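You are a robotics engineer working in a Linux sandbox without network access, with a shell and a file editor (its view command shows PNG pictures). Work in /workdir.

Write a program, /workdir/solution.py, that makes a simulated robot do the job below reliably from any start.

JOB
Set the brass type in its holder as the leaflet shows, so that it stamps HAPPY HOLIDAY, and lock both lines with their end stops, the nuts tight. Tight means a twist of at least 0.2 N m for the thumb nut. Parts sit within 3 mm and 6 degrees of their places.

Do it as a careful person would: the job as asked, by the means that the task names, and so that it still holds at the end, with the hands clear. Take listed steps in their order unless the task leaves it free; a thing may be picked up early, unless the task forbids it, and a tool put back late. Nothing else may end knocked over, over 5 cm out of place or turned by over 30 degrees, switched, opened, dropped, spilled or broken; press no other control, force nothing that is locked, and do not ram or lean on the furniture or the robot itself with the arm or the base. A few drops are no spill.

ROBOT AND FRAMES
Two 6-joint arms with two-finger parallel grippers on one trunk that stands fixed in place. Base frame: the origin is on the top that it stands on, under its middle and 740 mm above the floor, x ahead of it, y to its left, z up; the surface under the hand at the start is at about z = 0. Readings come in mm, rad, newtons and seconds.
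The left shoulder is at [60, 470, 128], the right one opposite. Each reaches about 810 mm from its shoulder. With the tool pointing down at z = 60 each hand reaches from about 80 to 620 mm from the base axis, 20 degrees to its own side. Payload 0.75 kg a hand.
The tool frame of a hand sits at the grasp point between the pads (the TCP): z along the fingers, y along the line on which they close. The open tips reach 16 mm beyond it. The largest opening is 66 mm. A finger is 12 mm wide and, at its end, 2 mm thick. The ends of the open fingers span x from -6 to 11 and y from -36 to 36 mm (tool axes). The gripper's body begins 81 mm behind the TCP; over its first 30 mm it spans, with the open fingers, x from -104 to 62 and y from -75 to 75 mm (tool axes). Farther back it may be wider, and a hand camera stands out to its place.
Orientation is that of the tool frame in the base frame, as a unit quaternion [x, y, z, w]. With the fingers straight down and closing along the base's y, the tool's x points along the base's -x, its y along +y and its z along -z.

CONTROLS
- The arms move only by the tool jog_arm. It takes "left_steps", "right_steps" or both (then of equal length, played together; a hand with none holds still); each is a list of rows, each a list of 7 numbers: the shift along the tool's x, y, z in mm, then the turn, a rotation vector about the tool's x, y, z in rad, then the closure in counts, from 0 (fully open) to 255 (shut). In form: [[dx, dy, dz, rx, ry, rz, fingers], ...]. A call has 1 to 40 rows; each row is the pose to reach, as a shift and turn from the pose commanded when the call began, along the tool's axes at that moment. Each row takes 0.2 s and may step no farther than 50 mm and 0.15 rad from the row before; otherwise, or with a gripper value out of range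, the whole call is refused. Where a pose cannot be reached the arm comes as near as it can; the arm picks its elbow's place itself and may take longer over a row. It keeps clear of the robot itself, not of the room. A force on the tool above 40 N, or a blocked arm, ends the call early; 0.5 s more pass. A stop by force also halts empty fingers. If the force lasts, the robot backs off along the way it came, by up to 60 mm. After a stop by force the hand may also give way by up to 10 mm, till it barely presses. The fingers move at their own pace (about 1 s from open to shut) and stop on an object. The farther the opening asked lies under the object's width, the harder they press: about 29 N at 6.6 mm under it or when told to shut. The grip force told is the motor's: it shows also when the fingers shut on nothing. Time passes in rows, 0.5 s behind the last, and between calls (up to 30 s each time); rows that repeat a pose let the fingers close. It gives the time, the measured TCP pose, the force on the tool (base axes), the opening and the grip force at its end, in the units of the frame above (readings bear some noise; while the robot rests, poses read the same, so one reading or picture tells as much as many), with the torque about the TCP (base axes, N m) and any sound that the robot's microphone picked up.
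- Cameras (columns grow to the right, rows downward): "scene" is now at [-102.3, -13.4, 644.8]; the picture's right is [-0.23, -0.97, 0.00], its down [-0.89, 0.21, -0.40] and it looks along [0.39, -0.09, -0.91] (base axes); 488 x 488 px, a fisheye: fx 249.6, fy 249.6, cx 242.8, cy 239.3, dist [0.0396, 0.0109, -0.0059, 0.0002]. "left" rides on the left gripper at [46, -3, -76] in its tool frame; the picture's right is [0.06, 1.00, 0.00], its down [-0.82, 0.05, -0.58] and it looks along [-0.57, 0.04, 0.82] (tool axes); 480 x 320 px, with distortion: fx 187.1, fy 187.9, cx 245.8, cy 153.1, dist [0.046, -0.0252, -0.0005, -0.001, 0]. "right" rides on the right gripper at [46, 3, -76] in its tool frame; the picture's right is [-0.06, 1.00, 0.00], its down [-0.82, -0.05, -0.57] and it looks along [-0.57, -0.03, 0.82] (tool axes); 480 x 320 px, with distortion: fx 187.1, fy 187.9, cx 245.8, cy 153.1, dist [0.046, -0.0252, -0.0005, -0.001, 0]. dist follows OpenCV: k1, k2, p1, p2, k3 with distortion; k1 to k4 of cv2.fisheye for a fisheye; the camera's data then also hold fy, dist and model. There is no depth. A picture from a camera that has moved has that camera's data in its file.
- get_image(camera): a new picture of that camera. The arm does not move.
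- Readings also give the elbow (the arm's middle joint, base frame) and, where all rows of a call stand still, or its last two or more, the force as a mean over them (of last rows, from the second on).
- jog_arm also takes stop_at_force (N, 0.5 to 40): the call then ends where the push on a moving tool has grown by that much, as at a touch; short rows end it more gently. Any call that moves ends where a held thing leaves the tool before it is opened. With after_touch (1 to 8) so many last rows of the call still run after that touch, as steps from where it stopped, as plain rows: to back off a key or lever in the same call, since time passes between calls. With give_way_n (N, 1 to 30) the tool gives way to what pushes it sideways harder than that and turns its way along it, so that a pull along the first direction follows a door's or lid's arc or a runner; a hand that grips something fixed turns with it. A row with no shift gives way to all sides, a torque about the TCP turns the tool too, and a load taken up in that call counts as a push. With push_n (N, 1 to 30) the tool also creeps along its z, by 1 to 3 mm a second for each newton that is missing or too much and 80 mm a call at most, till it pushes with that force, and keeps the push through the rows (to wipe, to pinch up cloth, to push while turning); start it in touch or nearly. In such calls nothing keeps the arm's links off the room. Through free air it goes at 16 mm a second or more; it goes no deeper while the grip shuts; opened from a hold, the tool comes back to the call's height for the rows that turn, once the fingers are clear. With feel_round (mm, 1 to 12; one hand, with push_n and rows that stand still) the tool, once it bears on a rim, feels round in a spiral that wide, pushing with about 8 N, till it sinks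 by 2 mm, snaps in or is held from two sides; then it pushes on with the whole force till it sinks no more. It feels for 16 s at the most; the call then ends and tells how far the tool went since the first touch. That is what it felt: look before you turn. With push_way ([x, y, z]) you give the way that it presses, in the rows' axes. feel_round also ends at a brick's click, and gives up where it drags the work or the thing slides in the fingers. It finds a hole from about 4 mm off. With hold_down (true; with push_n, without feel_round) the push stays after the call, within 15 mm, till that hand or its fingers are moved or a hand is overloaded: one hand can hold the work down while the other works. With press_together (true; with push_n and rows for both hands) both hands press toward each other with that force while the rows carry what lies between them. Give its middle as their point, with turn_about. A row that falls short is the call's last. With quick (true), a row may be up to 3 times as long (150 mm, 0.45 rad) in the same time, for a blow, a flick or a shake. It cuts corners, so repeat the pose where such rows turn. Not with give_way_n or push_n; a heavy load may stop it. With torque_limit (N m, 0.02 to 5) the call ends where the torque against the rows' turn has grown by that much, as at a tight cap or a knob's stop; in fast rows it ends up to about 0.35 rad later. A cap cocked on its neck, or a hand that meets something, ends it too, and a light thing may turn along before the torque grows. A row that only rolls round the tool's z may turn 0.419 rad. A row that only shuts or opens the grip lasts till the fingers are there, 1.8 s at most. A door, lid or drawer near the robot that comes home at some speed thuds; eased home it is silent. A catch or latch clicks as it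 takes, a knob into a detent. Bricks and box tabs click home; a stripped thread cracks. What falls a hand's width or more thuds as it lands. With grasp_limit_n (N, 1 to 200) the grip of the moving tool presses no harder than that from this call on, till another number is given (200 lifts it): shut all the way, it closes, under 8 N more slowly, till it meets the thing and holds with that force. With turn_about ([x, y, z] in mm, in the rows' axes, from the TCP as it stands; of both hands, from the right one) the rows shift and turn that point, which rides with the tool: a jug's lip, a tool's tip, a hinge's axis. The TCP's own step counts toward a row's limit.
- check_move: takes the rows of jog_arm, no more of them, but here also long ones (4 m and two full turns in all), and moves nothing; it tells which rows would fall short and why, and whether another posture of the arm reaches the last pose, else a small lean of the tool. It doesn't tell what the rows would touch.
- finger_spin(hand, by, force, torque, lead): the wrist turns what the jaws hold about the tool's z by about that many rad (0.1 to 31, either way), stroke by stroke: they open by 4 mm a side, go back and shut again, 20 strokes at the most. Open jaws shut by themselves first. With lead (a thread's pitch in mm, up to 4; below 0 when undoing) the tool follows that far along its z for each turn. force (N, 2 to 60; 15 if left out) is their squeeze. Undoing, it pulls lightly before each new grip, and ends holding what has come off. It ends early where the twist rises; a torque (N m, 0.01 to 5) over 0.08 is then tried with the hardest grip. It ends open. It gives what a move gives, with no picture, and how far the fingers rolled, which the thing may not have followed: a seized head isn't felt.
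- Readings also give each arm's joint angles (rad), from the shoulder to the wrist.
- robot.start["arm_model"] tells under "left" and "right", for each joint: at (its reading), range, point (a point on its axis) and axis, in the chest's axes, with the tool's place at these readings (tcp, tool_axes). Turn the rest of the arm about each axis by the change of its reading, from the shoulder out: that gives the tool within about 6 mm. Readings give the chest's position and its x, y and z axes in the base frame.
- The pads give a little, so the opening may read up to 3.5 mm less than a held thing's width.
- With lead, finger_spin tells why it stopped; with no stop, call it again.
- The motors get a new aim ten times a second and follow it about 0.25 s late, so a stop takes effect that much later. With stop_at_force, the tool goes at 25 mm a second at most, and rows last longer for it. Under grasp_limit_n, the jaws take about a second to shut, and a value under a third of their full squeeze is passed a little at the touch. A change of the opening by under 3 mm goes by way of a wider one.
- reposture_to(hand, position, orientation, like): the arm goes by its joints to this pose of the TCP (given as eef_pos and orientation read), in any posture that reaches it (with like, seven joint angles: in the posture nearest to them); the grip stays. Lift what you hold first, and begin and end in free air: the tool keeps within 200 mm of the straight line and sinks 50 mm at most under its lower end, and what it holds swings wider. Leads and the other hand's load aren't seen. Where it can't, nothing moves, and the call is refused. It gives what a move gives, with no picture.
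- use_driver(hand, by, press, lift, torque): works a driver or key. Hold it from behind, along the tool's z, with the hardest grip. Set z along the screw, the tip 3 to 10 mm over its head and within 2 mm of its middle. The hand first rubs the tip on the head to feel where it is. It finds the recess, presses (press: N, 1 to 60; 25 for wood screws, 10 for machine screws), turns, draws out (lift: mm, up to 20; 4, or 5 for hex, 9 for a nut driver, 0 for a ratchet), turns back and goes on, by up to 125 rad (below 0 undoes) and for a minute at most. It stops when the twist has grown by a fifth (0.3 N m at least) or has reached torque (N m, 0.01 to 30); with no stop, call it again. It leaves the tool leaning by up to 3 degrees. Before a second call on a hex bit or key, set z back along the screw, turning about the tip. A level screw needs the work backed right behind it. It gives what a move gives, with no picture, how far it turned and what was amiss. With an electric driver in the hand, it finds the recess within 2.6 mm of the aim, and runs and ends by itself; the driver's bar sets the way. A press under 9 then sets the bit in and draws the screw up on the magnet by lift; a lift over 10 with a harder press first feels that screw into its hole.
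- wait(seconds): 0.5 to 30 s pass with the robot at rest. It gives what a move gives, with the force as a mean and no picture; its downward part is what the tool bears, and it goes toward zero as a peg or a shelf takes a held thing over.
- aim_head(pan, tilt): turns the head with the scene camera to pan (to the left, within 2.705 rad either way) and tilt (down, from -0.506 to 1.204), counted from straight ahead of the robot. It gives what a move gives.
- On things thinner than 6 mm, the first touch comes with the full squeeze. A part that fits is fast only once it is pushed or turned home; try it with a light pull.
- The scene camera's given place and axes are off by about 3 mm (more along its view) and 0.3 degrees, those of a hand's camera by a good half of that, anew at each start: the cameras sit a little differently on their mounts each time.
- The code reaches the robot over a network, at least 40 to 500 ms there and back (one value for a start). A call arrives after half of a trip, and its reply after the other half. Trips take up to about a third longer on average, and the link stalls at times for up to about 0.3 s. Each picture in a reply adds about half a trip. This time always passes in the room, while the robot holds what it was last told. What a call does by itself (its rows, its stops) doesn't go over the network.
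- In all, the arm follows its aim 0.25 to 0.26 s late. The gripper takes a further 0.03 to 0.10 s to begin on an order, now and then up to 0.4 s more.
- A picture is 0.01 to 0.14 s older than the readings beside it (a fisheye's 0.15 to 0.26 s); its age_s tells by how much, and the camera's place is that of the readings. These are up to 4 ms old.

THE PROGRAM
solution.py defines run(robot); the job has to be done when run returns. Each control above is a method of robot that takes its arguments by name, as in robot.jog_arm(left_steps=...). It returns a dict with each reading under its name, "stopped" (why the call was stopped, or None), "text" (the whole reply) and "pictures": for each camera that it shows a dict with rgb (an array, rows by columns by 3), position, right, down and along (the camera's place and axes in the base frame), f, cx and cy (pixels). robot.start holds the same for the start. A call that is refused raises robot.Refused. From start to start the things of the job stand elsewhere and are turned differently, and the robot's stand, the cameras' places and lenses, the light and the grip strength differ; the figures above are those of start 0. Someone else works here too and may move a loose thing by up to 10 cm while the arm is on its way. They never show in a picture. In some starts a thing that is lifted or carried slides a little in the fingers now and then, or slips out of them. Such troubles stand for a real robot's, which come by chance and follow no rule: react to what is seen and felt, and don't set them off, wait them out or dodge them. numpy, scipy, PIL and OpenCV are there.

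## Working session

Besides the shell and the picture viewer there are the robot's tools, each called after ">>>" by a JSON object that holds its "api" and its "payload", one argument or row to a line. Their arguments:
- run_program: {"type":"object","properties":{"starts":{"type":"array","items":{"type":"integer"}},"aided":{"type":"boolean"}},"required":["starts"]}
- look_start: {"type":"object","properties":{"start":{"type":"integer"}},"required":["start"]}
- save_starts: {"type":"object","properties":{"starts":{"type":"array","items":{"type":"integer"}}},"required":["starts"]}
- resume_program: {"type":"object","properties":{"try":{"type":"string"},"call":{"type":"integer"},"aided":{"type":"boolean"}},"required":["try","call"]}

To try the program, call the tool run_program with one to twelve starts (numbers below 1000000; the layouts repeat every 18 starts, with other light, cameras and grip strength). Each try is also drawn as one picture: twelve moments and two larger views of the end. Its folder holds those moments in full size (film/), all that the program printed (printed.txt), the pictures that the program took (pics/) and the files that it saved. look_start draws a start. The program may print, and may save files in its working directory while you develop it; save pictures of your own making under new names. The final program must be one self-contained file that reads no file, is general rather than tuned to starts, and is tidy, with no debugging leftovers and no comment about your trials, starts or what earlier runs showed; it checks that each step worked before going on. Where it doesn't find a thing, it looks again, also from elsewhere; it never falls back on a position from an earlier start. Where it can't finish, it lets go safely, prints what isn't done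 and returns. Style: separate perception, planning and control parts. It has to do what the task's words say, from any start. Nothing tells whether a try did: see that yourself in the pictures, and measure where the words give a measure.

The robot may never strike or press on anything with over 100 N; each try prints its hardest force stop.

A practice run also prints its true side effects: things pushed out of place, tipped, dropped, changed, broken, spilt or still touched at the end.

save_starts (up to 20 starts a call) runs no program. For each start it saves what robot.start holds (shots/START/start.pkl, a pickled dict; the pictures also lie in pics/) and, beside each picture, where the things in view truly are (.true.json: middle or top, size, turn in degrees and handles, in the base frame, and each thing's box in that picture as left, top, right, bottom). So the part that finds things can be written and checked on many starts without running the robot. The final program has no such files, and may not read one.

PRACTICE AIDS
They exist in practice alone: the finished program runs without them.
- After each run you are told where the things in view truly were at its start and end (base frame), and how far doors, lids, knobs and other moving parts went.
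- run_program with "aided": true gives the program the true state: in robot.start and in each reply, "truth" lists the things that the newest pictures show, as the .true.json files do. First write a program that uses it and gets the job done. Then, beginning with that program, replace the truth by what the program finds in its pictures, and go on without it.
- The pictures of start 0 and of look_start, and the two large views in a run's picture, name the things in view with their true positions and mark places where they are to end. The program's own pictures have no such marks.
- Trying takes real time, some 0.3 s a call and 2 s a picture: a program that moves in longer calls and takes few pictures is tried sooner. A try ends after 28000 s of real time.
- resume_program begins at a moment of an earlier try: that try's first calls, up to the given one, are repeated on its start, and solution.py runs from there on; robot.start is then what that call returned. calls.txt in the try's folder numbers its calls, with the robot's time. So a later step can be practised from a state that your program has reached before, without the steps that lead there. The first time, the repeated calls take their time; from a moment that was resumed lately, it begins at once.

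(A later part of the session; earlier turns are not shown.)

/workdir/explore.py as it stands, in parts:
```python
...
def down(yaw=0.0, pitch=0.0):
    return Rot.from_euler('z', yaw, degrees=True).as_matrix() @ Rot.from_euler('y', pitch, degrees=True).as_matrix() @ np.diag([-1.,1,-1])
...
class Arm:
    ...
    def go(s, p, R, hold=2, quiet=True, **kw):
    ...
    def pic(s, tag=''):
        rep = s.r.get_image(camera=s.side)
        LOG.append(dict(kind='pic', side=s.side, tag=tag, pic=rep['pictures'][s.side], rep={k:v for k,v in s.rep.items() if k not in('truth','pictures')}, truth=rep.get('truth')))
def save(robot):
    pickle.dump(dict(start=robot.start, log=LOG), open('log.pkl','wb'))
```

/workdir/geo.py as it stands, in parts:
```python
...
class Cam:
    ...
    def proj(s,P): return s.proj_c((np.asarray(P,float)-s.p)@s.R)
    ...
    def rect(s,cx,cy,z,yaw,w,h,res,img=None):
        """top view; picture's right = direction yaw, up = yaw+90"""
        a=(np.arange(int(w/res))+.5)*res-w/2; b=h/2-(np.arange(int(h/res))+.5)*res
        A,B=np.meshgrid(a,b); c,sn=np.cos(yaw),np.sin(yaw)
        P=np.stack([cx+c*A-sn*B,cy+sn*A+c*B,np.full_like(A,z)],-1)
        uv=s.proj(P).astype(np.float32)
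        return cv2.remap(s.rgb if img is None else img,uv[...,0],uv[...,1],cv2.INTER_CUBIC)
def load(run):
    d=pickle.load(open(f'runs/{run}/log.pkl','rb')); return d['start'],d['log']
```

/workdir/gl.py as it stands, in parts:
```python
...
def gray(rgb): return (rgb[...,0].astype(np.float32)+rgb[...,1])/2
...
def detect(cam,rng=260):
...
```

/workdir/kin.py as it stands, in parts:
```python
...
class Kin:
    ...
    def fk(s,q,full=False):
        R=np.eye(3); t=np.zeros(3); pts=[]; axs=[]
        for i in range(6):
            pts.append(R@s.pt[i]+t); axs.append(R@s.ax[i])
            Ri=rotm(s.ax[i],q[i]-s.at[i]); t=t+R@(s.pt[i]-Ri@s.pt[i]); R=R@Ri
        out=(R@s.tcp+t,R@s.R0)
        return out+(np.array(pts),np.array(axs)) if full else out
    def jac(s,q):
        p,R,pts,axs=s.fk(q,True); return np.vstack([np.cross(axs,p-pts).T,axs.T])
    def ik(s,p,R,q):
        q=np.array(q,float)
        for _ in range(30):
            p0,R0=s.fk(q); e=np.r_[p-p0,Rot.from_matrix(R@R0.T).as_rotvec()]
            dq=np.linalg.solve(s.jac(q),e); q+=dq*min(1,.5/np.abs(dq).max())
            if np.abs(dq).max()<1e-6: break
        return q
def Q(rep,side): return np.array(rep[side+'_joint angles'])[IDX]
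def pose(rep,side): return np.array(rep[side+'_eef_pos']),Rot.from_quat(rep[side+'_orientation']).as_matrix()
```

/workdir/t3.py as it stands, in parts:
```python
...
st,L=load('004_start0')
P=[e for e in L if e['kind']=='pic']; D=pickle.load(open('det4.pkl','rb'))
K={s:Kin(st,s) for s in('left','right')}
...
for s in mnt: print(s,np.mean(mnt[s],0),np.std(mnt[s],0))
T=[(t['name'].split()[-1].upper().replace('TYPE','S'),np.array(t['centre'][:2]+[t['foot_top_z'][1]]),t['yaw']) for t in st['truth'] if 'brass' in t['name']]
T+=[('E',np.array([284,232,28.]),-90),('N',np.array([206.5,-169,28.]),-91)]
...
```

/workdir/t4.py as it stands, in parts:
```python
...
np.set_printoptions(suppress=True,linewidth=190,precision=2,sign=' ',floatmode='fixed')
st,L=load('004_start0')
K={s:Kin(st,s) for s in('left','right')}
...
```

```bash
cd /workdir; cat > solution.py <<'EOF'
import sys; sys.path.insert(0,'/workdir')
from explore import *
np.set_printoptions(suppress=True,linewidth=190,precision=1,sign=' ',floatmode='fixed')
def run(robot):
    L, R = Arm(robot,'left'), Arm(robot,'right')
    R.go([250,-350,200], down(0))
    P=np.array([240,80,70.]); D=down(-90)
    def show(tag):
        r=L.rep; m=np.array(r['left_eef_pos']); Rm=Rot.from_quat(r['left_orientation']).as_matrix()
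        print(tag, 'cmd', L.p-P, 'got', m-P, np.degrees(Rot.from_matrix(Rm@D.T).as_rotvec()), 'F', np.array(r.get('left_mean force',r['left_contact_force'])), r['time_s'])
    L.go(P+[0,0,50],D); L.go(P,D,hold=0); show('arrive')
    for t in (0.5,0.5,1,3):
        L.rep=robot.wait(seconds=t); show('wait')
    for z in (-2,-4,-2,0,2,4,6,8,10,8,4,0,-2,-4):
        L.go(P+[0,0,z],D,hold=0); show('z')
    for x in (1,2,3,2,1,0,-1,-2,-1,0):
        L.go(P+[x,0,-4],D,hold=0); show('x')
    for y in (1,2,3,4,3,2,1,0,-1,-2,-3):
        L.go(P+[0,y,-4],D,hold=0); show('y')
    rng=np.random.default_rng(0)
    for amp in ([8,-6,4,-3,2,-1,0],[8,8,-6,-6,5,5,-4,-4,3,3,0]):
      for k in range(4):
        L.go(P+rng.normal(size=3)*15,D,hold=0); L.go(P,D,hold=0); show('plain')
        L.rep=robot.jog_arm(left_steps=[[0,0,float(a),0,0,0,0] for a in amp]); show('dither')
    for g in (60,100,130,160,190,220,255):
        L.g=g; L.go(P,D,hold=0); print(g,L.rep['left_opening'],L.rep['left_gripper_force'],L.rep['time_s'])
        if g in (100,130,160,190,255): L.pic(f'g{g}')
    L.g=0
    for yaw in (-90, 0, 90):
        for (x,y,z) in [(230,130,120),(255,80,120),(205,30,120),(255,10,60),(205,60,60),(255,130,60),(205,150,60)]:
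            L.go([x,y,z], down(yaw),hold=3); L.pic('holder')
    save(robot)
EOF
```

```text
(no output)
```

>>> {"api": "run_program", "payload": {
  "starts": [0],
  "aided": true
}}

```text
start 0: the program ran to its end; ended at 147 s after 120 calls; force stops 0; side effects: none; picture: runs/005_start0/film.png
truly, at the start (base frame, mm): brass star type middle [408.0, -264.0, 12.0], turned -48.0 degrees; brass type letter h middle [292.0, 277.0, 17.0], turned -44.0 degrees; brass type letter a middle [207.0, -121.0, 17.0], turned -91.0 degrees; brass type letter p middle [259.0, 367.0, 17.0], turned -12.0 degrees; brass type letter p middle [370.0, 155.0, 12.0], turned -92.0 degrees; brass type letter y middle [206.0, -217.0, 17.0], turned -91.0 degrees; brass star type middle [207.0, 469.0, 12.0], turned 166.0 degrees; brass type letter h middle [132.0, 325.0, 12.0], turned 146.0 degrees; brass type letter o middle [368.0, -116.0, 12.0], turned 147.0 degrees; brass type letter l middle [371.0, 74.0, 12.0], turned -29.0 degrees; brass type letter i middle [20.0, -237.0, 12.0], turned 15.0 degrees; brass type letter d middle [143.0, 19.0, 12.0], turned -94.0 degrees; brass type letter a middle [263.0, -122.0, 17.0], turned -91.0 degrees; brass type letter y middle [262.0, -218.0, 17.0], turned -91.0 degrees; end stop middle [-48.0, 94.0, 5.0], turned 48.0 degrees; end stop middle [-53.0, -105.0, 5.0], turned 21.0 degrees
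truly, at the end (base frame, mm): brass star type middle [408.0, -264.0, 12.0], turned -48.0 degrees; brass type letter h middle [292.0, 277.0, 17.0], turned -44.0 degrees; brass type letter a middle [207.0, -121.0, 17.0], turned -91.0 degrees; brass type letter p middle [259.0, 367.0, 17.0], turned -12.0 degrees; brass type letter p middle [370.0, 155.0, 12.0], turned -92.0 degrees; brass type letter y middle [206.0, -217.0, 17.0], turned -91.0 degrees; brass star type middle [207.0, 469.0, 12.0], turned 166.0 degrees; brass type letter h middle [132.0, 325.0, 12.0], turned 146.0 degrees; brass type letter o middle [368.0, -116.0, 12.0], turned 147.0 degrees; brass type letter l middle [371.0, 74.0, 12.0], turned -29.0 degrees; brass type letter i middle [20.0, -237.0, 12.0], turned 15.0 degrees; brass type letter d middle [143.0, 19.0, 12.0], turned -94.0 degrees; brass type letter a middle [263.0, -122.0, 17.0], turned -91.0 degrees; brass type letter y middle [262.0, -218.0, 17.0], turned -91.0 degrees; end stop middle [-48.0, 94.0, 5.0], turned 48.0 degrees; end stop middle [-53.0, -105.0, 5.0], turned 21.0 degrees
 38.4
y cmd [ 0.0  1.0 -4.0] got [ 1.2 -0.2 -2.2] [-0.2 -0.4  0.2] F [ 0.8 -2.5  2.1] 39.3
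y cmd [ 0.0  2.0 -4.0] got [ 0.6  0.8 -2.9] [-0.1 -0.4  0.2] F [ 3.1 -5.6  2.6] 40.3
y cmd [ 0.0  3.0 -4.0] got [ 0.8  1.3 -3.7] [ 0.0 -0.3 -0.0] F [ 2.9 -5.1  0.7] 41.2
y cmd [ 0.0  4.0 -4.0] got [ 0.9  2.1 -4.3] [ 0.0 -0.3 -0.0] F [ 2.4 -5.6  1.1] 42.2
y cmd [ 0.0  3.0 -4.0] got [ 0.9  2.6 -4.7] [ 0.2 -0.3 -0.0] F [ 1.7 -4.4  0.6] 43.1
y cmd [ 0.0  2.0 -4.0] got [ 0.9  2.6 -4.8] [ 0.2 -0.3 -0.0] F [-0.5  0.5 -0.7] 44.1
y cmd [ 0.0  1.0 -4.0] got [ 0.9  2.5 -4.8] [ 0.2 -0.3 -0.0] F [-1.7  3.8 -0.9] 45.1
y cmd [ 0.0  0.0 -4.0] got [ 0.9  2.4 -4.6] [ 0.2 -0.3  0.2] F [-2.7  6.3 -0.6] 46.1
y cmd [ 0.0 -1.0 -4.0] got [ 1.3  1.7 -3.9] [-0.1 -0.4 -0.0] F [-3.4  7.4 -1.3] 47.2
y cmd [ 0.0 -2.0 -4.0] got [ 2.0  0.1 -2.8] [-0.2 -0.4  0.2] F [-3.9  8.0 -1.8] 48.1
y cmd [ 0.0 -3.0 -4.0] got [ 2.0  0.0 -3.0] [-0.1 -0.4  0.2] F [-2.7  8.3 -1.3] 49.0
plain cmd [ 0.0  0.0  0.0] got [ 2.0 -0.9  0.3] [ 0.0 -0.3  0.1] F [ 2.3 -5.1  1.2] 50.9
dither cmd [ 0.0  0.0  0.0] got [ 1.2  1.2 -2.0] [ 0.3 -0.2 -0.0] F [-0.7  0.6 -1.2] 53.1
plain cmd [ 0.0  0.0  0.0] got [ 0.6 -1.3 -1.5] [ 0.2 -0.2 -0.0] F [ 3.1 -7.6  1.2] 55.0
dither cmd [ 0.0  0.0  0.0] got [-0.1  0.6 -3.5] [ 0.6 -0.2 -0.0] F [ 0.1 -1.2 -1.9] 57.1
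plain cmd [ 0.0  0.0  0.0] got [-0.5  2.8 -5.9] [ 0.7 -0.1 -0.2] F [-1.5  3.0 -3.6] 59.0
dither cmd [ 0.0  0.0  0.0] got [-0.6  2.3 -4.5] [ 0.6  0.0 -0.2] F [-1.7  2.7 -2.6] 61.2
plain cmd [ 0.0  0.0  0.0] got [ 0.2  2.2 -4.0] [ 0.6 -0.1  0.3] F [-0.4  0.9 -2.9] 63.1
dither cmd [ 0.0  0.0  0.0] got [ 0.4  1.8 -3.6] [ 0.5 -0.2  0.2] F [ 0.2  1.1 -2.4] 65.2
plain cmd [ 0.0  0.0  0.0] got [-0.5  2.3 -4.5] [ 0.6 -0.1  0.2] F [-1.4  2.3 -3.3] 67.5
dither cmd [ 0.0  0.0  0.0] got [ 0.6 -0.4 -2.1] [ 0.1 -0.2  0.1] F [ 0.3 -1.8 -1.5] 70.5
plain cmd [ 0.0  0.0  0.0] got [ 1.6 -0.1 -2.6] [ 0.1 -0.2  0.2] F [ 1.1 -1.4 -0.5] 72.4
dither cmd [ 0.0  0.0  0.0] got [ 1.6 -0.2 -2.3] [ 0.1 -0.2  0.2] F [ 0.9 -2.1 -0.8] 75.3
plain cmd [ 0.0  0.0  0.0] got [ 1.4  2.1  0.8] [-0.1 -0.4 -0.2] F [-3.6  7.7 -1.5] 77.3
dither cmd [ 0.0  0.0  0.0] got [ 1.6  0.7 -1.5] [ 0.0 -0.3 -0.0] F [ 0.4 -0.4 -1.2] 80.3
plain cmd [ 0.0  0.0  0.0] got [ 2.0 -0.9 -5.5] [ 0.6  0.0 -0.2] F [  5.1 -10.7  -1.3] 82.2
dither cmd [ 0.0  0.0  0.0] got [ 1.3  0.9 -4.2] [ 0.3 -0.2 -0.2] F [ 1.5 -2.9 -2.0] 85.1
60 49.9 0.0 86.2
100 40.1 0.1 87.3
130 31.9 0.0 88.9
160 24.9 0.1 90.3
190 17.0 0.0 91.8
220 9.8 0.1 93.3
255 0.0 22.5 94.4
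```

```bash
cd /workdir; head -42 runs/005_start0/printed.txt
```

```text
arrive cmd [ 0.0  0.0  0.0] got [ 2.3 -1.1  6.2] [-0.6 -0.6  0.2] F [ 1.0 -1.6  3.5] 7.7
wait cmd [ 0.0  0.0  0.0] got [ 2.0 -0.9  5.0] [-0.6 -0.6  0.2] F [ 0.5 -1.4  3.8] 8.9
wait cmd [ 0.0  0.0  0.0] got [ 1.9 -0.7  4.7] [-0.6 -0.6  0.2] F [ 1.1 -1.0  3.3] 10.2
wait cmd [ 0.0  0.0  0.0] got [ 2.1 -0.4  4.5] [-0.5 -0.5  0.2] F [ 0.6 -0.8  3.2] 11.9
wait cmd [ 0.0  0.0  0.0] got [ 1.5 -0.2  3.4] [-0.4 -0.6  0.2] F [ 0.3 -0.2  2.6] 15.6
z cmd [ 0.0  0.0 -2.0] got [ 1.7 -0.7  3.0] [-0.5 -0.6  0.2] F [ 1.1 -1.0  3.2] 16.6
z cmd [ 0.0  0.0 -4.0] got [ 1.9 -0.9  1.5] [-0.5 -0.5  0.2] F [ 0.9 -0.5  2.5] 17.5
z cmd [ 0.0  0.0 -2.0] got [ 2.0 -1.1  1.3] [-0.6 -0.6  0.2] F [-0.3  1.0  1.3] 18.4
z cmd [ 0.0  0.0  0.0] got [ 1.7 -0.4  1.2] [-0.4 -0.6  0.2] F [-0.1  2.2  0.2] 19.4
z cmd [ 0.0  0.0  2.0] got [ 1.4  0.4  1.3] [-0.1 -0.4  0.2] F [-0.8  2.5 -1.9] 20.3
z cmd [ 0.0  0.0  4.0] got [ 1.0  1.5  1.4] [ 0.2 -0.3  0.2] F [-1.1  2.7 -1.8] 21.2
z cmd [ 0.0  0.0  6.0] got [ 0.6  2.2  1.6] [ 0.6 -0.1  0.2] F [-1.2  4.0 -2.5] 22.2
z cmd [ 0.0  0.0  8.0] got [ 0.4  2.6  1.9] [ 0.6 -0.1  0.2] F [-1.4  2.4 -4.4] 23.1
z cmd [  0.0   0.0  10.0] got [ 0.3  2.6  3.3] [ 0.6  0.0  0.2] F [-1.2  3.4 -3.7] 24.1
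z cmd [ 0.0  0.0  8.0] got [ 0.4  2.5  3.6] [ 0.6  0.0  0.2] F [ 0.4  0.6 -2.3] 25.0
z cmd [ 0.0  0.0  4.0] got [ 1.0  1.0  3.8] [ 0.2 -0.2  0.2] F [ 1.1 -0.8  0.6] 26.0
z cmd [ 0.0  0.0  0.0] got [ 2.0 -1.2  3.5] [-0.3 -0.5  0.2] F [ 2.0 -3.4  2.2] 27.0
z cmd [ 0.0  0.0 -2.0] got [ 2.2 -1.1  2.3] [-0.5 -0.6  0.2] F [ 0.6 -2.3  3.0] 27.9
z cmd [ 0.0  0.0 -4.0] got [ 2.2 -1.1  1.2] [-0.6 -0.6  0.2] F [ 0.7 -2.0  3.8] 28.8
x cmd [ 1.0  0.0 -4.0] got [ 2.2 -1.0  0.9] [-0.6 -0.6  0.2] F [ 0.5 -1.6  3.5] 29.8
x cmd [ 2.0  0.0 -4.0] got [ 2.2 -0.9  0.5] [-0.5 -0.6  0.2] F [-0.4  2.1  1.8] 30.8
x cmd [ 3.0  0.0 -4.0] got [ 2.2 -0.7 -0.8] [-0.4 -0.6 -0.0] F [-2.1  2.3  2.0] 31.7
x cmd [ 2.0  0.0 -4.0] got [ 2.2 -0.7 -0.9] [-0.4 -0.6 -0.0] F [-2.0  1.0  1.2] 32.6
x cmd [ 1.0  0.0 -4.0] got [ 2.2 -0.7 -1.0] [-0.4 -0.6 -0.0] F [-0.7  1.3  1.7] 33.6
x cmd [ 0.0  0.0 -4.0] got [ 2.2 -0.6 -1.1] [-0.4 -0.6 -0.0] F [ 1.2 -2.2  1.5] 34.6
x cmd [-1.0  0.0 -4.0] got [ 2.1 -0.5 -1.3] [-0.3 -0.5 -0.0] F [ 1.1 -1.5  2.5] 35.5
x cmd [-2.0  0.0 -4.0] got [ 1.4 -0.4 -1.7] [-0.2 -0.5  0.2] F [ 1.7 -3.7  1.6] 36.5
x cmd [-1.0  0.0 -4.0] got [ 1.2 -0.3 -1.9] [-0.2 -0.4  0.2] F [ 1.7 -3.6  2.7] 37.5
x cmd [ 0.0  0.0 -4.0] got [ 1.1 -0.2 -2.1] [-0.2 -0.4  0.2] F [ 0.6 -2.4  2.7] 38.4
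y cmd [ 0.0  1.0 -4.0] got [ 1.2 -0.2 -2.2] [-0.2 -0.4  0.2] F [ 0.8 -2.5  2.1] 39.3
y cmd [ 0.0  2.0 -4.0] got [ 0.6  0.8 -2.9] [-0.1 -0.4  0.2] F [ 3.1 -5.6  2.6] 40.3
y cmd [ 0.0  3.0 -4.0] got [ 0.8  1.3 -3.7] [ 0.0 -0.3 -0.0] F [ 2.9 -5.1  0.7] 41.2
y cmd [ 0.0  4.0 -4.0] got [ 0.9  2.1 -4.3] [ 0.0 -0.3 -0.0] F [ 2.4 -5.6  1.1] 42.2
y cmd [ 0.0  3.0 -4.0] got [ 0.9  2.6 -4.7] [ 0.2 -0.3 -0.0] F [ 1.7 -4.4  0.6] 43.1
y cmd [ 0.0  2.0 -4.0] got [ 0.9  2.6 -4.8] [ 0.2 -0.3 -0.0] F [-0.5  0.5 -0.7] 44.1
y cmd [ 0.0  1.0 -4.0] got [ 0.9  2.5 -4.8] [ 0.2 -0.3 -0.0] F [-1.7  3.8 -0.9] 45.1
y cmd [ 0.0  0.0 -4.0] got [ 0.9  2.4 -4.6] [ 0.2 -0.3  0.2] F [-2.7  6.3 -0.6] 46.1
y cmd [ 0.0 -1.0 -4.0] got [ 1.3  1.7 -3.9] [-0.1 -0.4 -0.0] F [-3.4  7.4 -1.3] 47.2
y cmd [ 0.0 -2.0 -4.0] got [ 2.0  0.1 -2.8] [-0.2 -0.4  0.2] F [-3.9  8.0 -1.8] 48.1
y cmd [ 0.0 -3.0 -4.0] got [ 2.0  0.0 -3.0] [-0.1 -0.4  0.2] F [-2.7  8.3 -1.3] 49.0
plain cmd [ 0.0  0.0  0.0] got [ 2.0 -0.9  0.3] [ 0.0 -0.3  0.1] F [ 2.3 -5.1  1.2] 50.9
dither cmd [ 0.0  0.0  0.0] got [ 1.2  1.2 -2.0] [ 0.3 -0.2 -0.0] F [-0.7  0.6 -1.2] 53.1
```

```bash
cd /workdir; cat > t5.py <<'EOF'
from kin import *
np.set_printoptions(suppress=True,linewidth=190,precision=2,sign=' ',floatmode='fixed')
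st,L=load('005_start0')
k=Kin(st,'left'); s='left'; q0=None; E=[];T=[]
for i,e in enumerate(L):
    if e['kind']!='move' or e['side']!='left': continue
    q=Q(e['rep'],s); qc=k.ik(e['p'],e['R'],q)
    # fuse joint readings with position reading
    J=k.jac(q); p,R=k.fk(q); pm,Rm=pose(e['rep'],s)
    q=q+np.linalg.lstsq(np.vstack([J[:3]/.05,np.eye(6)/.0003]),np.r_[(pm-p)/.05,np.zeros(6)],rcond=None)[0]
    if i==2: q0=qc
    F=np.r_[e['rep'].get(s+'_mean force',e['rep'][s+'_contact_force']),np.array(e['rep'][s+'_ft_torque'])*1000]
    tau=k.jac(q).T@F/1000
    if 2<=i<38:
        print('cmd',np.degrees(qc-q0),'got',np.degrees(q-q0),'tau',tau)
    if 2<=i<54: E.append(q-qc); T.append(tau)
E=np.array(E);T=np.array(T)
for j in range(6):
    c=np.polyfit(E[:,j],T[:,j],1); print(j,'Kp',c[0],'zero at deg',np.degrees(-c[1]/c[0]),'res',np.std(T[:,j]-np.polyval(c,E[:,j])))
EOF
python3 t5.py
```

```text
cmd [ 0.00  0.00  0.00  0.00  0.00  0.00] got [-0.11 -0.64 -0.29 -0.26  0.07  0.28] tau [-0.11 -1.42 -1.38 -0.01 -0.19  0.01]
cmd [-0.00  0.15  0.18 -0.00 -0.33  0.00] got [-0.05 -0.41  0.02 -0.28 -0.32  0.28] tau [-0.26 -1.24 -1.12 -0.08 -0.07  0.01]
cmd [-0.00  0.31  0.35 -0.00 -0.66  0.00] got [-0.06 -0.25  0.08 -0.28 -0.52  0.28] tau [-0.29 -0.88 -0.71 -0.07  0.08  0.03]
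cmd [-0.00  0.15  0.18 -0.00 -0.33  0.00] got [-0.06 -0.23  0.10 -0.28 -0.63  0.28] tau [-0.07 -0.61 -0.14  0.00  0.10  0.01]
cmd [-0.00  0.00  0.00  0.00 -0.00 -0.00] got [-0.06 -0.22  0.10 -0.28 -0.40  0.28] tau [-0.38 -0.17  0.40 -0.11  0.20  0.02]
cmd [ 0.00 -0.15 -0.18  0.00  0.33 -0.00] got [-0.07 -0.23  0.08 -0.29 -0.13  0.28] tau [-0.14  0.78  1.18 -0.05  0.34  0.00]
cmd [ 0.00 -0.30 -0.36  0.00  0.66 -0.00] got [-0.07 -0.25  0.10 -0.29  0.18  0.28] tau [-0.08  0.68  1.17 -0.02  0.33  0.02]
cmd [ 0.00 -0.45 -0.55  0.00  1.00 -0.00] got [-0.07 -0.21 -0.01 -0.29  0.57  0.28] tau [-0.29  1.07  1.78 -0.05  0.59  0.03]
cmd [ 0.00 -0.60 -0.73  0.00  1.33 -0.00] got [-0.07 -0.22 -0.05 -0.29  0.78  0.28] tau [ 0.09  1.82  1.87  0.12  0.33  0.02]
cmd [ 0.00 -0.74 -0.92  0.00  1.66 -0.00] got [-0.02 -0.24 -0.31 -0.38  1.20  0.28] tau [-0.18  1.55  1.93 -0.03  0.48  0.03]
cmd [ 0.00 -0.60 -0.73  0.00  1.33 -0.00] got [-0.02 -0.25 -0.35 -0.38  1.24  0.28] tau [-0.27  1.12  0.86 -0.07  0.19  0.01]
cmd [ 0.00 -0.30 -0.36  0.00  0.66 -0.00] got [-0.02 -0.29 -0.31 -0.38  0.71  0.28] tau [-0.30 -0.08 -0.30 -0.12  0.01  0.02]
cmd [-0.00  0.00 -0.00 -0.00 -0.00 -0.00] got [-0.02 -0.25 -0.33 -0.38  0.05  0.22] tau [-0.17 -0.94 -1.64 -0.11 -0.56  0.01]
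cmd [-0.00  0.15  0.18 -0.00 -0.33  0.00] got [-0.04 -0.23 -0.11 -0.39 -0.33  0.22] tau [ 0.17 -1.21 -1.37  0.09 -0.26  0.01]
cmd [-0.00  0.31  0.35 -0.00 -0.66  0.00] got [-0.04 -0.24  0.13 -0.39 -0.72  0.22] tau [ 0.11 -1.52 -1.50  0.07 -0.20 -0.02]
cmd [-0.12  0.38  0.24 -0.00 -0.62 -0.12] got [-0.04 -0.21  0.15 -0.39 -0.72  0.22] tau [ 0.10 -1.39 -1.29  0.05 -0.12 -0.00]
cmd [-0.24  0.45  0.12 -0.00 -0.58 -0.24] got [-0.05 -0.17  0.18 -0.39 -0.74  0.22] tau [-0.22 -0.64  0.19 -0.09  0.43 -0.01]
cmd [-0.36  0.53  0.01 -0.00 -0.54 -0.36] got [-0.08 -0.01  0.19 -0.36 -0.75  0.11] tau [ 0.36 -0.66  0.44  0.20  0.62  0.04]
cmd [-0.24  0.45  0.12 -0.00 -0.58 -0.24] got [-0.08 -0.00  0.20 -0.36 -0.76  0.11] tau [ 0.58 -0.37  0.28  0.26  0.39  0.02]
cmd [-0.12  0.38  0.24 -0.00 -0.62 -0.12] got [-0.08  0.01  0.20 -0.36 -0.76  0.11] tau [ 0.06 -0.50  0.15  0.03  0.43 -0.02]
cmd [-0.00  0.31  0.35 -0.00 -0.66  0.00] got [-0.09  0.01  0.21 -0.36 -0.75  0.11] tau [-0.08 -0.61 -1.03 -0.01 -0.31  0.01]
cmd [ 0.12  0.24  0.46 -0.00 -0.70  0.12] got [-0.08  0.03  0.22 -0.36 -0.75  0.11] tau [-0.17 -0.98 -1.07 -0.05 -0.16  0.01]
cmd [ 0.24  0.17  0.58  0.00 -0.74  0.24] got [ 0.00  0.04  0.29 -0.37 -0.75  0.22] tau [ 0.02 -0.75 -1.57  0.04 -0.63 -0.01]
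cmd [ 0.12  0.24  0.46 -0.00 -0.70  0.12] got [ 0.05  0.02  0.35 -0.40 -0.78  0.22] tau [-0.00 -1.22 -1.84 -0.04 -0.61 -0.01]
cmd [-0.00  0.31  0.35 -0.00 -0.66  0.00] got [ 0.05  0.03  0.39 -0.40 -0.81  0.22] tau [ 0.21 -1.09 -1.31  0.09 -0.27 -0.01]
cmd [-0.06  0.15  0.60 -0.00 -0.75 -0.06] got [ 0.04  0.07  0.36 -0.40 -0.80  0.22] tau [ 0.11 -0.82 -1.18  0.06 -0.29  0.03]
cmd [-0.11 -0.00  0.84 -0.00 -0.84 -0.11] got [ 0.06  0.04  0.57 -0.40 -0.80  0.22] tau [-0.21 -1.29 -2.57 -0.10 -1.06  0.01]
cmd [-0.17 -0.16  1.08 -0.00 -0.93 -0.17] got [-0.01  0.03  0.76 -0.38 -1.01  0.11] tau [-0.24 -0.44 -1.87 -0.06 -0.95  0.03]
cmd [-0.23 -0.31  1.33 -0.00 -1.01 -0.22] got [-0.06 -0.00  0.90 -0.40 -1.03  0.11] tau [ 0.04 -0.58 -2.01  0.06 -0.94  0.04]
cmd [-0.17 -0.16  1.08 -0.00 -0.93 -0.17] got [-0.11 -0.01  1.00 -0.37 -1.04  0.11] tau [ 0.12 -0.35 -1.50  0.06 -0.74  0.02]
cmd [-0.11 -0.00  0.84 -0.00 -0.84 -0.11] got [-0.11  0.00  1.00 -0.37 -1.04  0.11] tau [ 0.09  0.37  0.44  0.09  0.16  0.01]
cmd [-0.06  0.15  0.60 -0.00 -0.75 -0.06] got [-0.10  0.01  0.99 -0.37 -1.05  0.11] tau [-0.01  0.45  1.41  0.01  0.63 -0.02]
cmd [-0.00  0.31  0.35 -0.00 -0.66  0.00] got [-0.10 -0.01  0.98 -0.36 -1.05  0.11] tau [-0.08  0.59  2.30 -0.03  1.27 -0.01]
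cmd [ 0.06  0.47  0.11 -0.00 -0.57  0.06] got [-0.10  0.01  0.80 -0.37 -1.02  0.11] tau [ 0.01  0.81  2.75 -0.01  1.38 -0.03]
cmd [ 0.11  0.62 -0.14  0.00 -0.48  0.11] got [-0.10  0.13  0.39 -0.37 -0.90  0.11] tau [ 0.10  1.09  3.15  0.04  1.56 -0.04]
cmd [ 0.17  0.78 -0.39  0.00 -0.39  0.17] got [-0.07  0.18  0.35 -0.40 -0.83  0.11] tau [-0.47  0.94  3.02 -0.19  1.59  0.01]
0 Kp 36.95306621142624 zero at deg 0.040013179321072 res 0.19720230325995602
1 Kp 41.00668813548084 zero at deg -0.021520496552313678 res 0.8798024080123074
2 Kp 244.13075611846833 zero at deg 0.10295666240580964 res 0.5098082929377885
3 Kp -12.178710180894875 zero at deg -0.3413414340002238 res 0.09268620042264629
4 Kp -164.9654397968526 zero at deg -0.1593002329471032 res 0.6387700572773102
5 Kp 3.8436662685622798 zero at deg 0.11460126214946492 res 0.017535624079077522
```

```bash
cd /workdir
cat > cal.py <<'EOF'
from kin import *
from gl import *
from scipy.optimize import least_squares
np.set_printoptions(suppress=True,linewidth=170,precision=2)
def mount(st,side):
    k=Kin(st,side); c=Cam(st['pictures'][side]); return k.R0.T@(c.p-k.tcp),k.R0.T@c.R
def qcam(k,mt,e):
    c=Cam(e['pic']); R=c.R@mt[1].T; return k.ik(c.p-R@mt[0],R,Q(e['rep'],e['side']))
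def truecam(k,mt,e,x):
    p,R=k.fk(e['q']+np.radians(x[:6])); c=Cam(e['pic']); c.p=p+R@(mt[0]+x[6:9]); c.R=R@mt[1]@Rot.from_rotvec(np.radians(x[9:12])).as_matrix(); return c
if __name__=='__main__':
    st,L=load('004_start0'); P=[e for e in L if e['kind']=='pic']; D=pickle.load(open('det4.pkl','rb'))
    _,L=load('005_start0'); P5=[e for e in L if e['kind']=='pic']; D+=[detect(Cam(e['pic'])) for e in P5]; P+=P5
    T=[(t['name'].split()[-1].upper().replace('TYPE','S'),np.array(t['centre'][:2]+[t['foot_top_z'][1]]),t['yaw']) for t in st['truth'] if 'brass' in t['name']]
    T+=[('E',np.array([284,232,28.]),-90),('N',np.array([206.5,-169,28.]),-91)]
    X={}; OBS=[]
    for side in('left','right'):
        k=Kin(st,side); mt=mount(st,side); obs=[]
        for i,(e,d) in enumerate(zip(P,D)):
            if e['side']!=side: continue
            c=Cam(e['pic']); e['q']=qcam(k,mt,e)
            for f in d:
                if f['score']<.88 or (f['k']=='D' and 20<i<75): continue
                js=[j for j,t in enumerate(T) if t[0]==f['k'] and np.linalg.norm(t[1][:2]-f['p'][:2])<30]
                if js: obs.append((i,js[0],c.proj(f['p']),c.R.T@f['R'][:,0]))
        def res(x):
            out=[]; lm=x[12:].reshape(-1,3); cache={}
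            for i,j,uv,ax in obs:
                if i not in cache: cache[i]=truecam(k,mt,P[i],x)
                c=cache[i]; r=c.proj(T[j][1]+[lm[j,0],lm[j,1],0])-uv; a=c.R@ax; dy=(np.degrees(np.arctan2(a[1],a[0]))-T[j][2]-lm[j,2]+90)%180-90
                out+=[r[0]/.3,r[1]/.3,dy/2.]
            w=np.array([[.3,.3,.3] if t[0] not in 'EN' else [20,20,10] for t in T])
            return np.r_[out,x[:6]/5,x[6:9]/1.5,x[9:12]/.2,(lm/w).ravel()]
        r=least_squares(res,np.zeros(12+3*len(T)),loss='soft_l1'); X[side]=r.x[:12]
        print(side,len(obs),np.sqrt(np.mean(res(r.x)[:3*len(obs)].reshape(-1,3)**2,0))*[.3,.3,2],r.x[:12])
        for e in P:
            if e['side']==side: e['cam']=truecam(k,mt,e,r.x)
        lm=r.x[12:].reshape(-1,3)
        OBS+=[(i,T[j][0],T[j][1]+[lm[j,0],lm[j,1],0],np.radians(T[j][2]+lm[j,2])) for i,j,uv,ax in obs]
    pickle.dump((P,OBS,X),open('cal0.pkl','wb'))
EOF
python3 cal.py; cat > t6.py <<'EOF'
from cal import *
P,OBS,X=pickle.load(open('cal0.pkl','rb'))
H=[e for e in P[75:] if e['tag']=='holder']
ims=[]
for i in (0,1,2,7,8,9,14,15):
    im=H[i]['cam'].rect(230,70,14,-np.pi/2,280,150,.3); cv2.putText(im,str(i),(5,20),0,0.6,(255,0,0),2); ims.append(im)
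cv2.imwrite('v/a.png',np.vstack([np.hstack(ims[i:i+2]) for i in range(0,8,2)])[...,::-1])
EOF
python3 t6.py
```

```text
left 109 [0.2  0.24 1.5 ] [ 0.74  0.38 -0.52 -2.96  1.51 -2.   -0.1   0.58 -0.89 -0.11  0.15  0.09]
right 45 [0.28 0.24 1.58] [ 0.88  0.3  -0.44 -1.48  0.12 -4.41 -1.5   0.57  0.4   0.09  0.01 -0.01]
```

View /workdir/v/a.png

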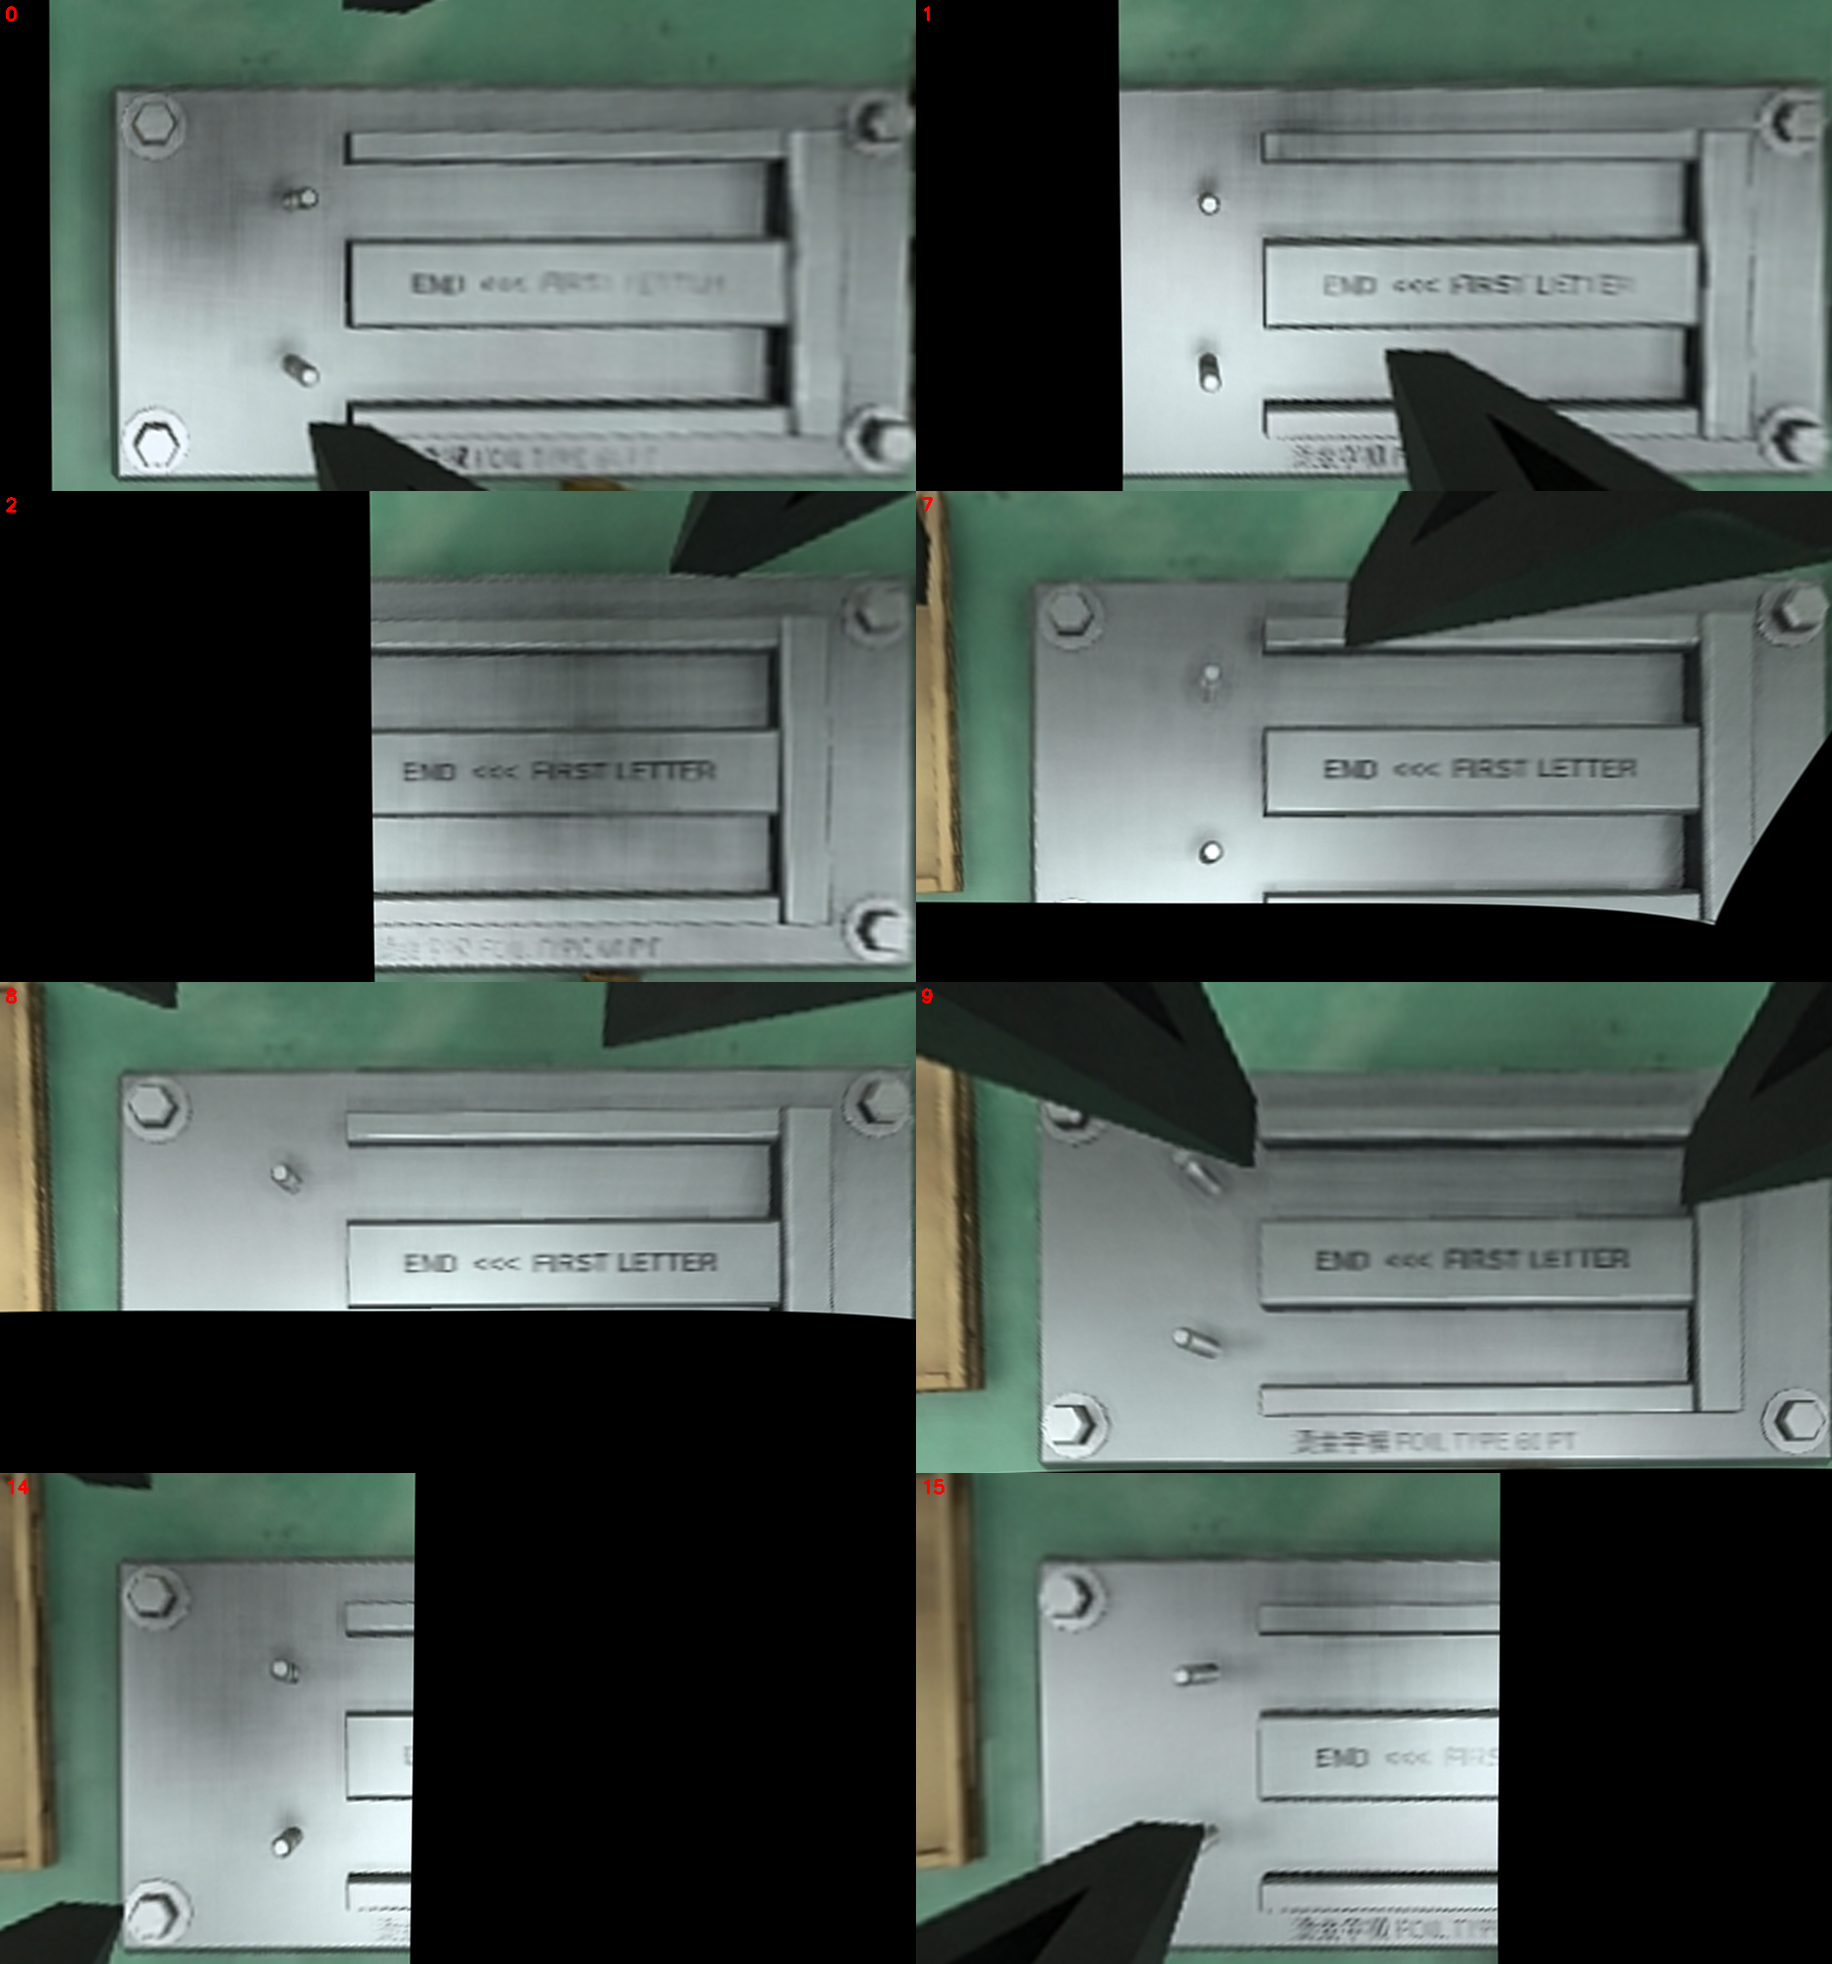

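```bash
cd /workdir; cat > t7.py <<'EOF'
from cal import *
P,OBS,X=pickle.load(open('cal0.pkl','rb'))
H=[e for e in P if e['tag']=='holder']
def patch(c,x,y,z,w,h,res=.3):
    g=gray(c.rgb); dark=cv2.dilate((cv2.morphologyEx((g<45).astype(np.uint8),cv2.MORPH_OPEN,np.ones((7,7),np.uint8))),np.ones((7,7),np.uint8))
    ok=c.rect(x,y,z,-np.pi/2,w,h,res,(1-dark).astype(np.float32))
    if ok.min()<.9 or np.linalg.norm(c.p-[x,y,z])>190: return None
    im=c.rect(x,y,z,-np.pi/2,w,h,res,g); im=cv2.GaussianBlur(im,(0,0),1.5)-cv2.GaussianBlur(im,(0,0),6); return im/np.linalg.norm(im)
for name,x,y,w,h,zs in [('railtext',219,80,50,12,np.arange(13,22,.5)),('platetext',167,70,50,8,np.arange(8,17,.5))]:
    sc=[]
    for z in zs:
        ps=[p for p in (patch(e['cam'],x,y,z,w,h) for e in H) if p is not None]
        sc.append(np.linalg.norm(np.mean(ps,0)))
    print(name,len(ps),dict(zip(zs.tolist(),np.round(sc,3).tolist())))
# stud tops
for x,y in[(244,120),(194,120)]:
    sc=[];zs=np.arange(26,42,1.)
    for z in zs:
        ps=[p for p in (patch(e['cam'],x,y,z,10,10) for e in H) if p is not None]; sc.append(np.linalg.norm(np.mean(ps,0)))
    print(len(ps),dict(zip(zs.tolist(),np.round(sc,3).tolist())))
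EOF
python3 t7.py
```

```text
railtext 20 {13.0: 0.4259999990463257, 13.5: 0.43700000643730164, 14.0: 0.45500001311302185, 14.5: 0.49900001287460327, 15.0: 0.5379999876022339, 15.5: 0.5839999914169312, 16.0: 0.6399999856948853, 16.5: 0.7009999752044678, 17.0: 0.75, 17.5: 0.7799999713897705, 18.0: 0.7870000004768372, 18.5: 0.7829999923706055, 19.0: 0.7609999775886536, 19.5: 0.7080000042915344, 20.0: 0.6370000243186951, 20.5: 0.5740000009536743, 21.0: 0.5370000004768372, 21.5: 0.5109999775886536}
platetext 6 {8.0: 0.453000009059906, 8.5: 0.5199999809265137, 9.0: 0.5699999928474426, 9.5: 0.6150000095367432, 10.0: 0.652999997138977, 10.5: 0.6779999732971191, 11.0: 0.7110000252723694, 11.5: 0.753000020980835, 12.0: 0.781000018119812, 12.5: 0.7649999856948853, 13.0: 0.734000027179718, 13.5: 0.6940000057220459, 14.0: 0.6460000276565552, 14.5: 0.5849999785423279, 15.0: 0.5320000052452087, 15.5: 0.4950000047683716, 16.0: 0.47600001096725464, 16.5: 0.46299999952316284}
29 {26.0: 0.3449999988079071, 27.0: 0.41499999165534973, 28.0: 0.5540000200271606, 29.0: 0.7170000076293945, 30.0: 0.7649999856948853, 31.0: 0.6380000114440918, 32.0: 0.4749999940395355, 33.0: 0.3499999940395355, 34.0: 0.2709999978542328, 35.0: 0.22699999809265137, 36.0: 0.19699999690055847, 37.0: 0.19499999284744263, 38.0: 0.2029999941587448, 39.0: 0.2280000001192093, 40.0: 0.22599999606609344, 41.0: 0.2329999953508377}
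24 {26.0: 0.41600000858306885, 27.0: 0.47999998927116394, 28.0: 0.5960000157356262, 29.0: 0.718999981880188, 30.0: 0.7310000061988831, 31.0: 0.6060000061988831, 32.0: 0.44699999690055847, 33.0: 0.32899999618530273, 34.0: 0.2590000033378601, 35.0: 0.23600000143051147, 36.0: 0.23600000143051147, 37.0: 0.2460000067949295, 38.0: 0.23800000548362732, 39.0: 0.22100000083446503, 40.0: 0.22599999606609344, 41.0: 0.1940000057220459}
```

```bash
cd /workdir; cat > t8.py <<'EOF'
from cal import *
P,OBS,X=pickle.load(open('cal0.pkl','rb'))
H=[e for e in P if e['tag']=='holder']
def avg(x,y,z,w,h,res,yaw=-np.pi/2,sel=None,pw=8):
    A=0;W=0
    for e in H:
        c=e['cam']; g=gray(c.rgb); dark=cv2.dilate((cv2.morphologyEx((g<45).astype(np.uint8),cv2.MORPH_OPEN,np.ones((7,7),np.uint8))),np.ones((7,7),np.uint8))
        ok=c.rect(x,y,z,yaw,w,h,res,cv2.GaussianBlur(np.pad(1-dark[4:-4,4:-4],4).astype(np.float32),(0,0),2))**4
        a=(np.arange(int(w/res))+.5)*res-w/2; b=h/2-(np.arange(int(h/res))+.5)*res; a,b=np.meshgrid(a,b)
        d=np.sqrt((x+b-c.p[0])**2+(y-a-c.p[1])**2+(z-c.p[2])**2)
        wt=ok*((c.p[2]-z)/d)**pw*(120/d)**2
        im=c.rect(x,y,z,yaw,w,h,res,np.log(g+5)-cv2.GaussianBlur(np.log(np.maximum(g,70)+5),(0,0),8)); A=A+wt*im; W=W+wt
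    return np.clip(150+300*A/(W+1e-9),0,255).astype(np.uint8)
if __name__=='__main__':
    ims=[avg(219,70,z,270,130,.15) for z in (18,12)]
    cv2.imwrite('v/a.png',np.vstack(ims))
EOF
python3 t8.py
```

```text
(no output)
```

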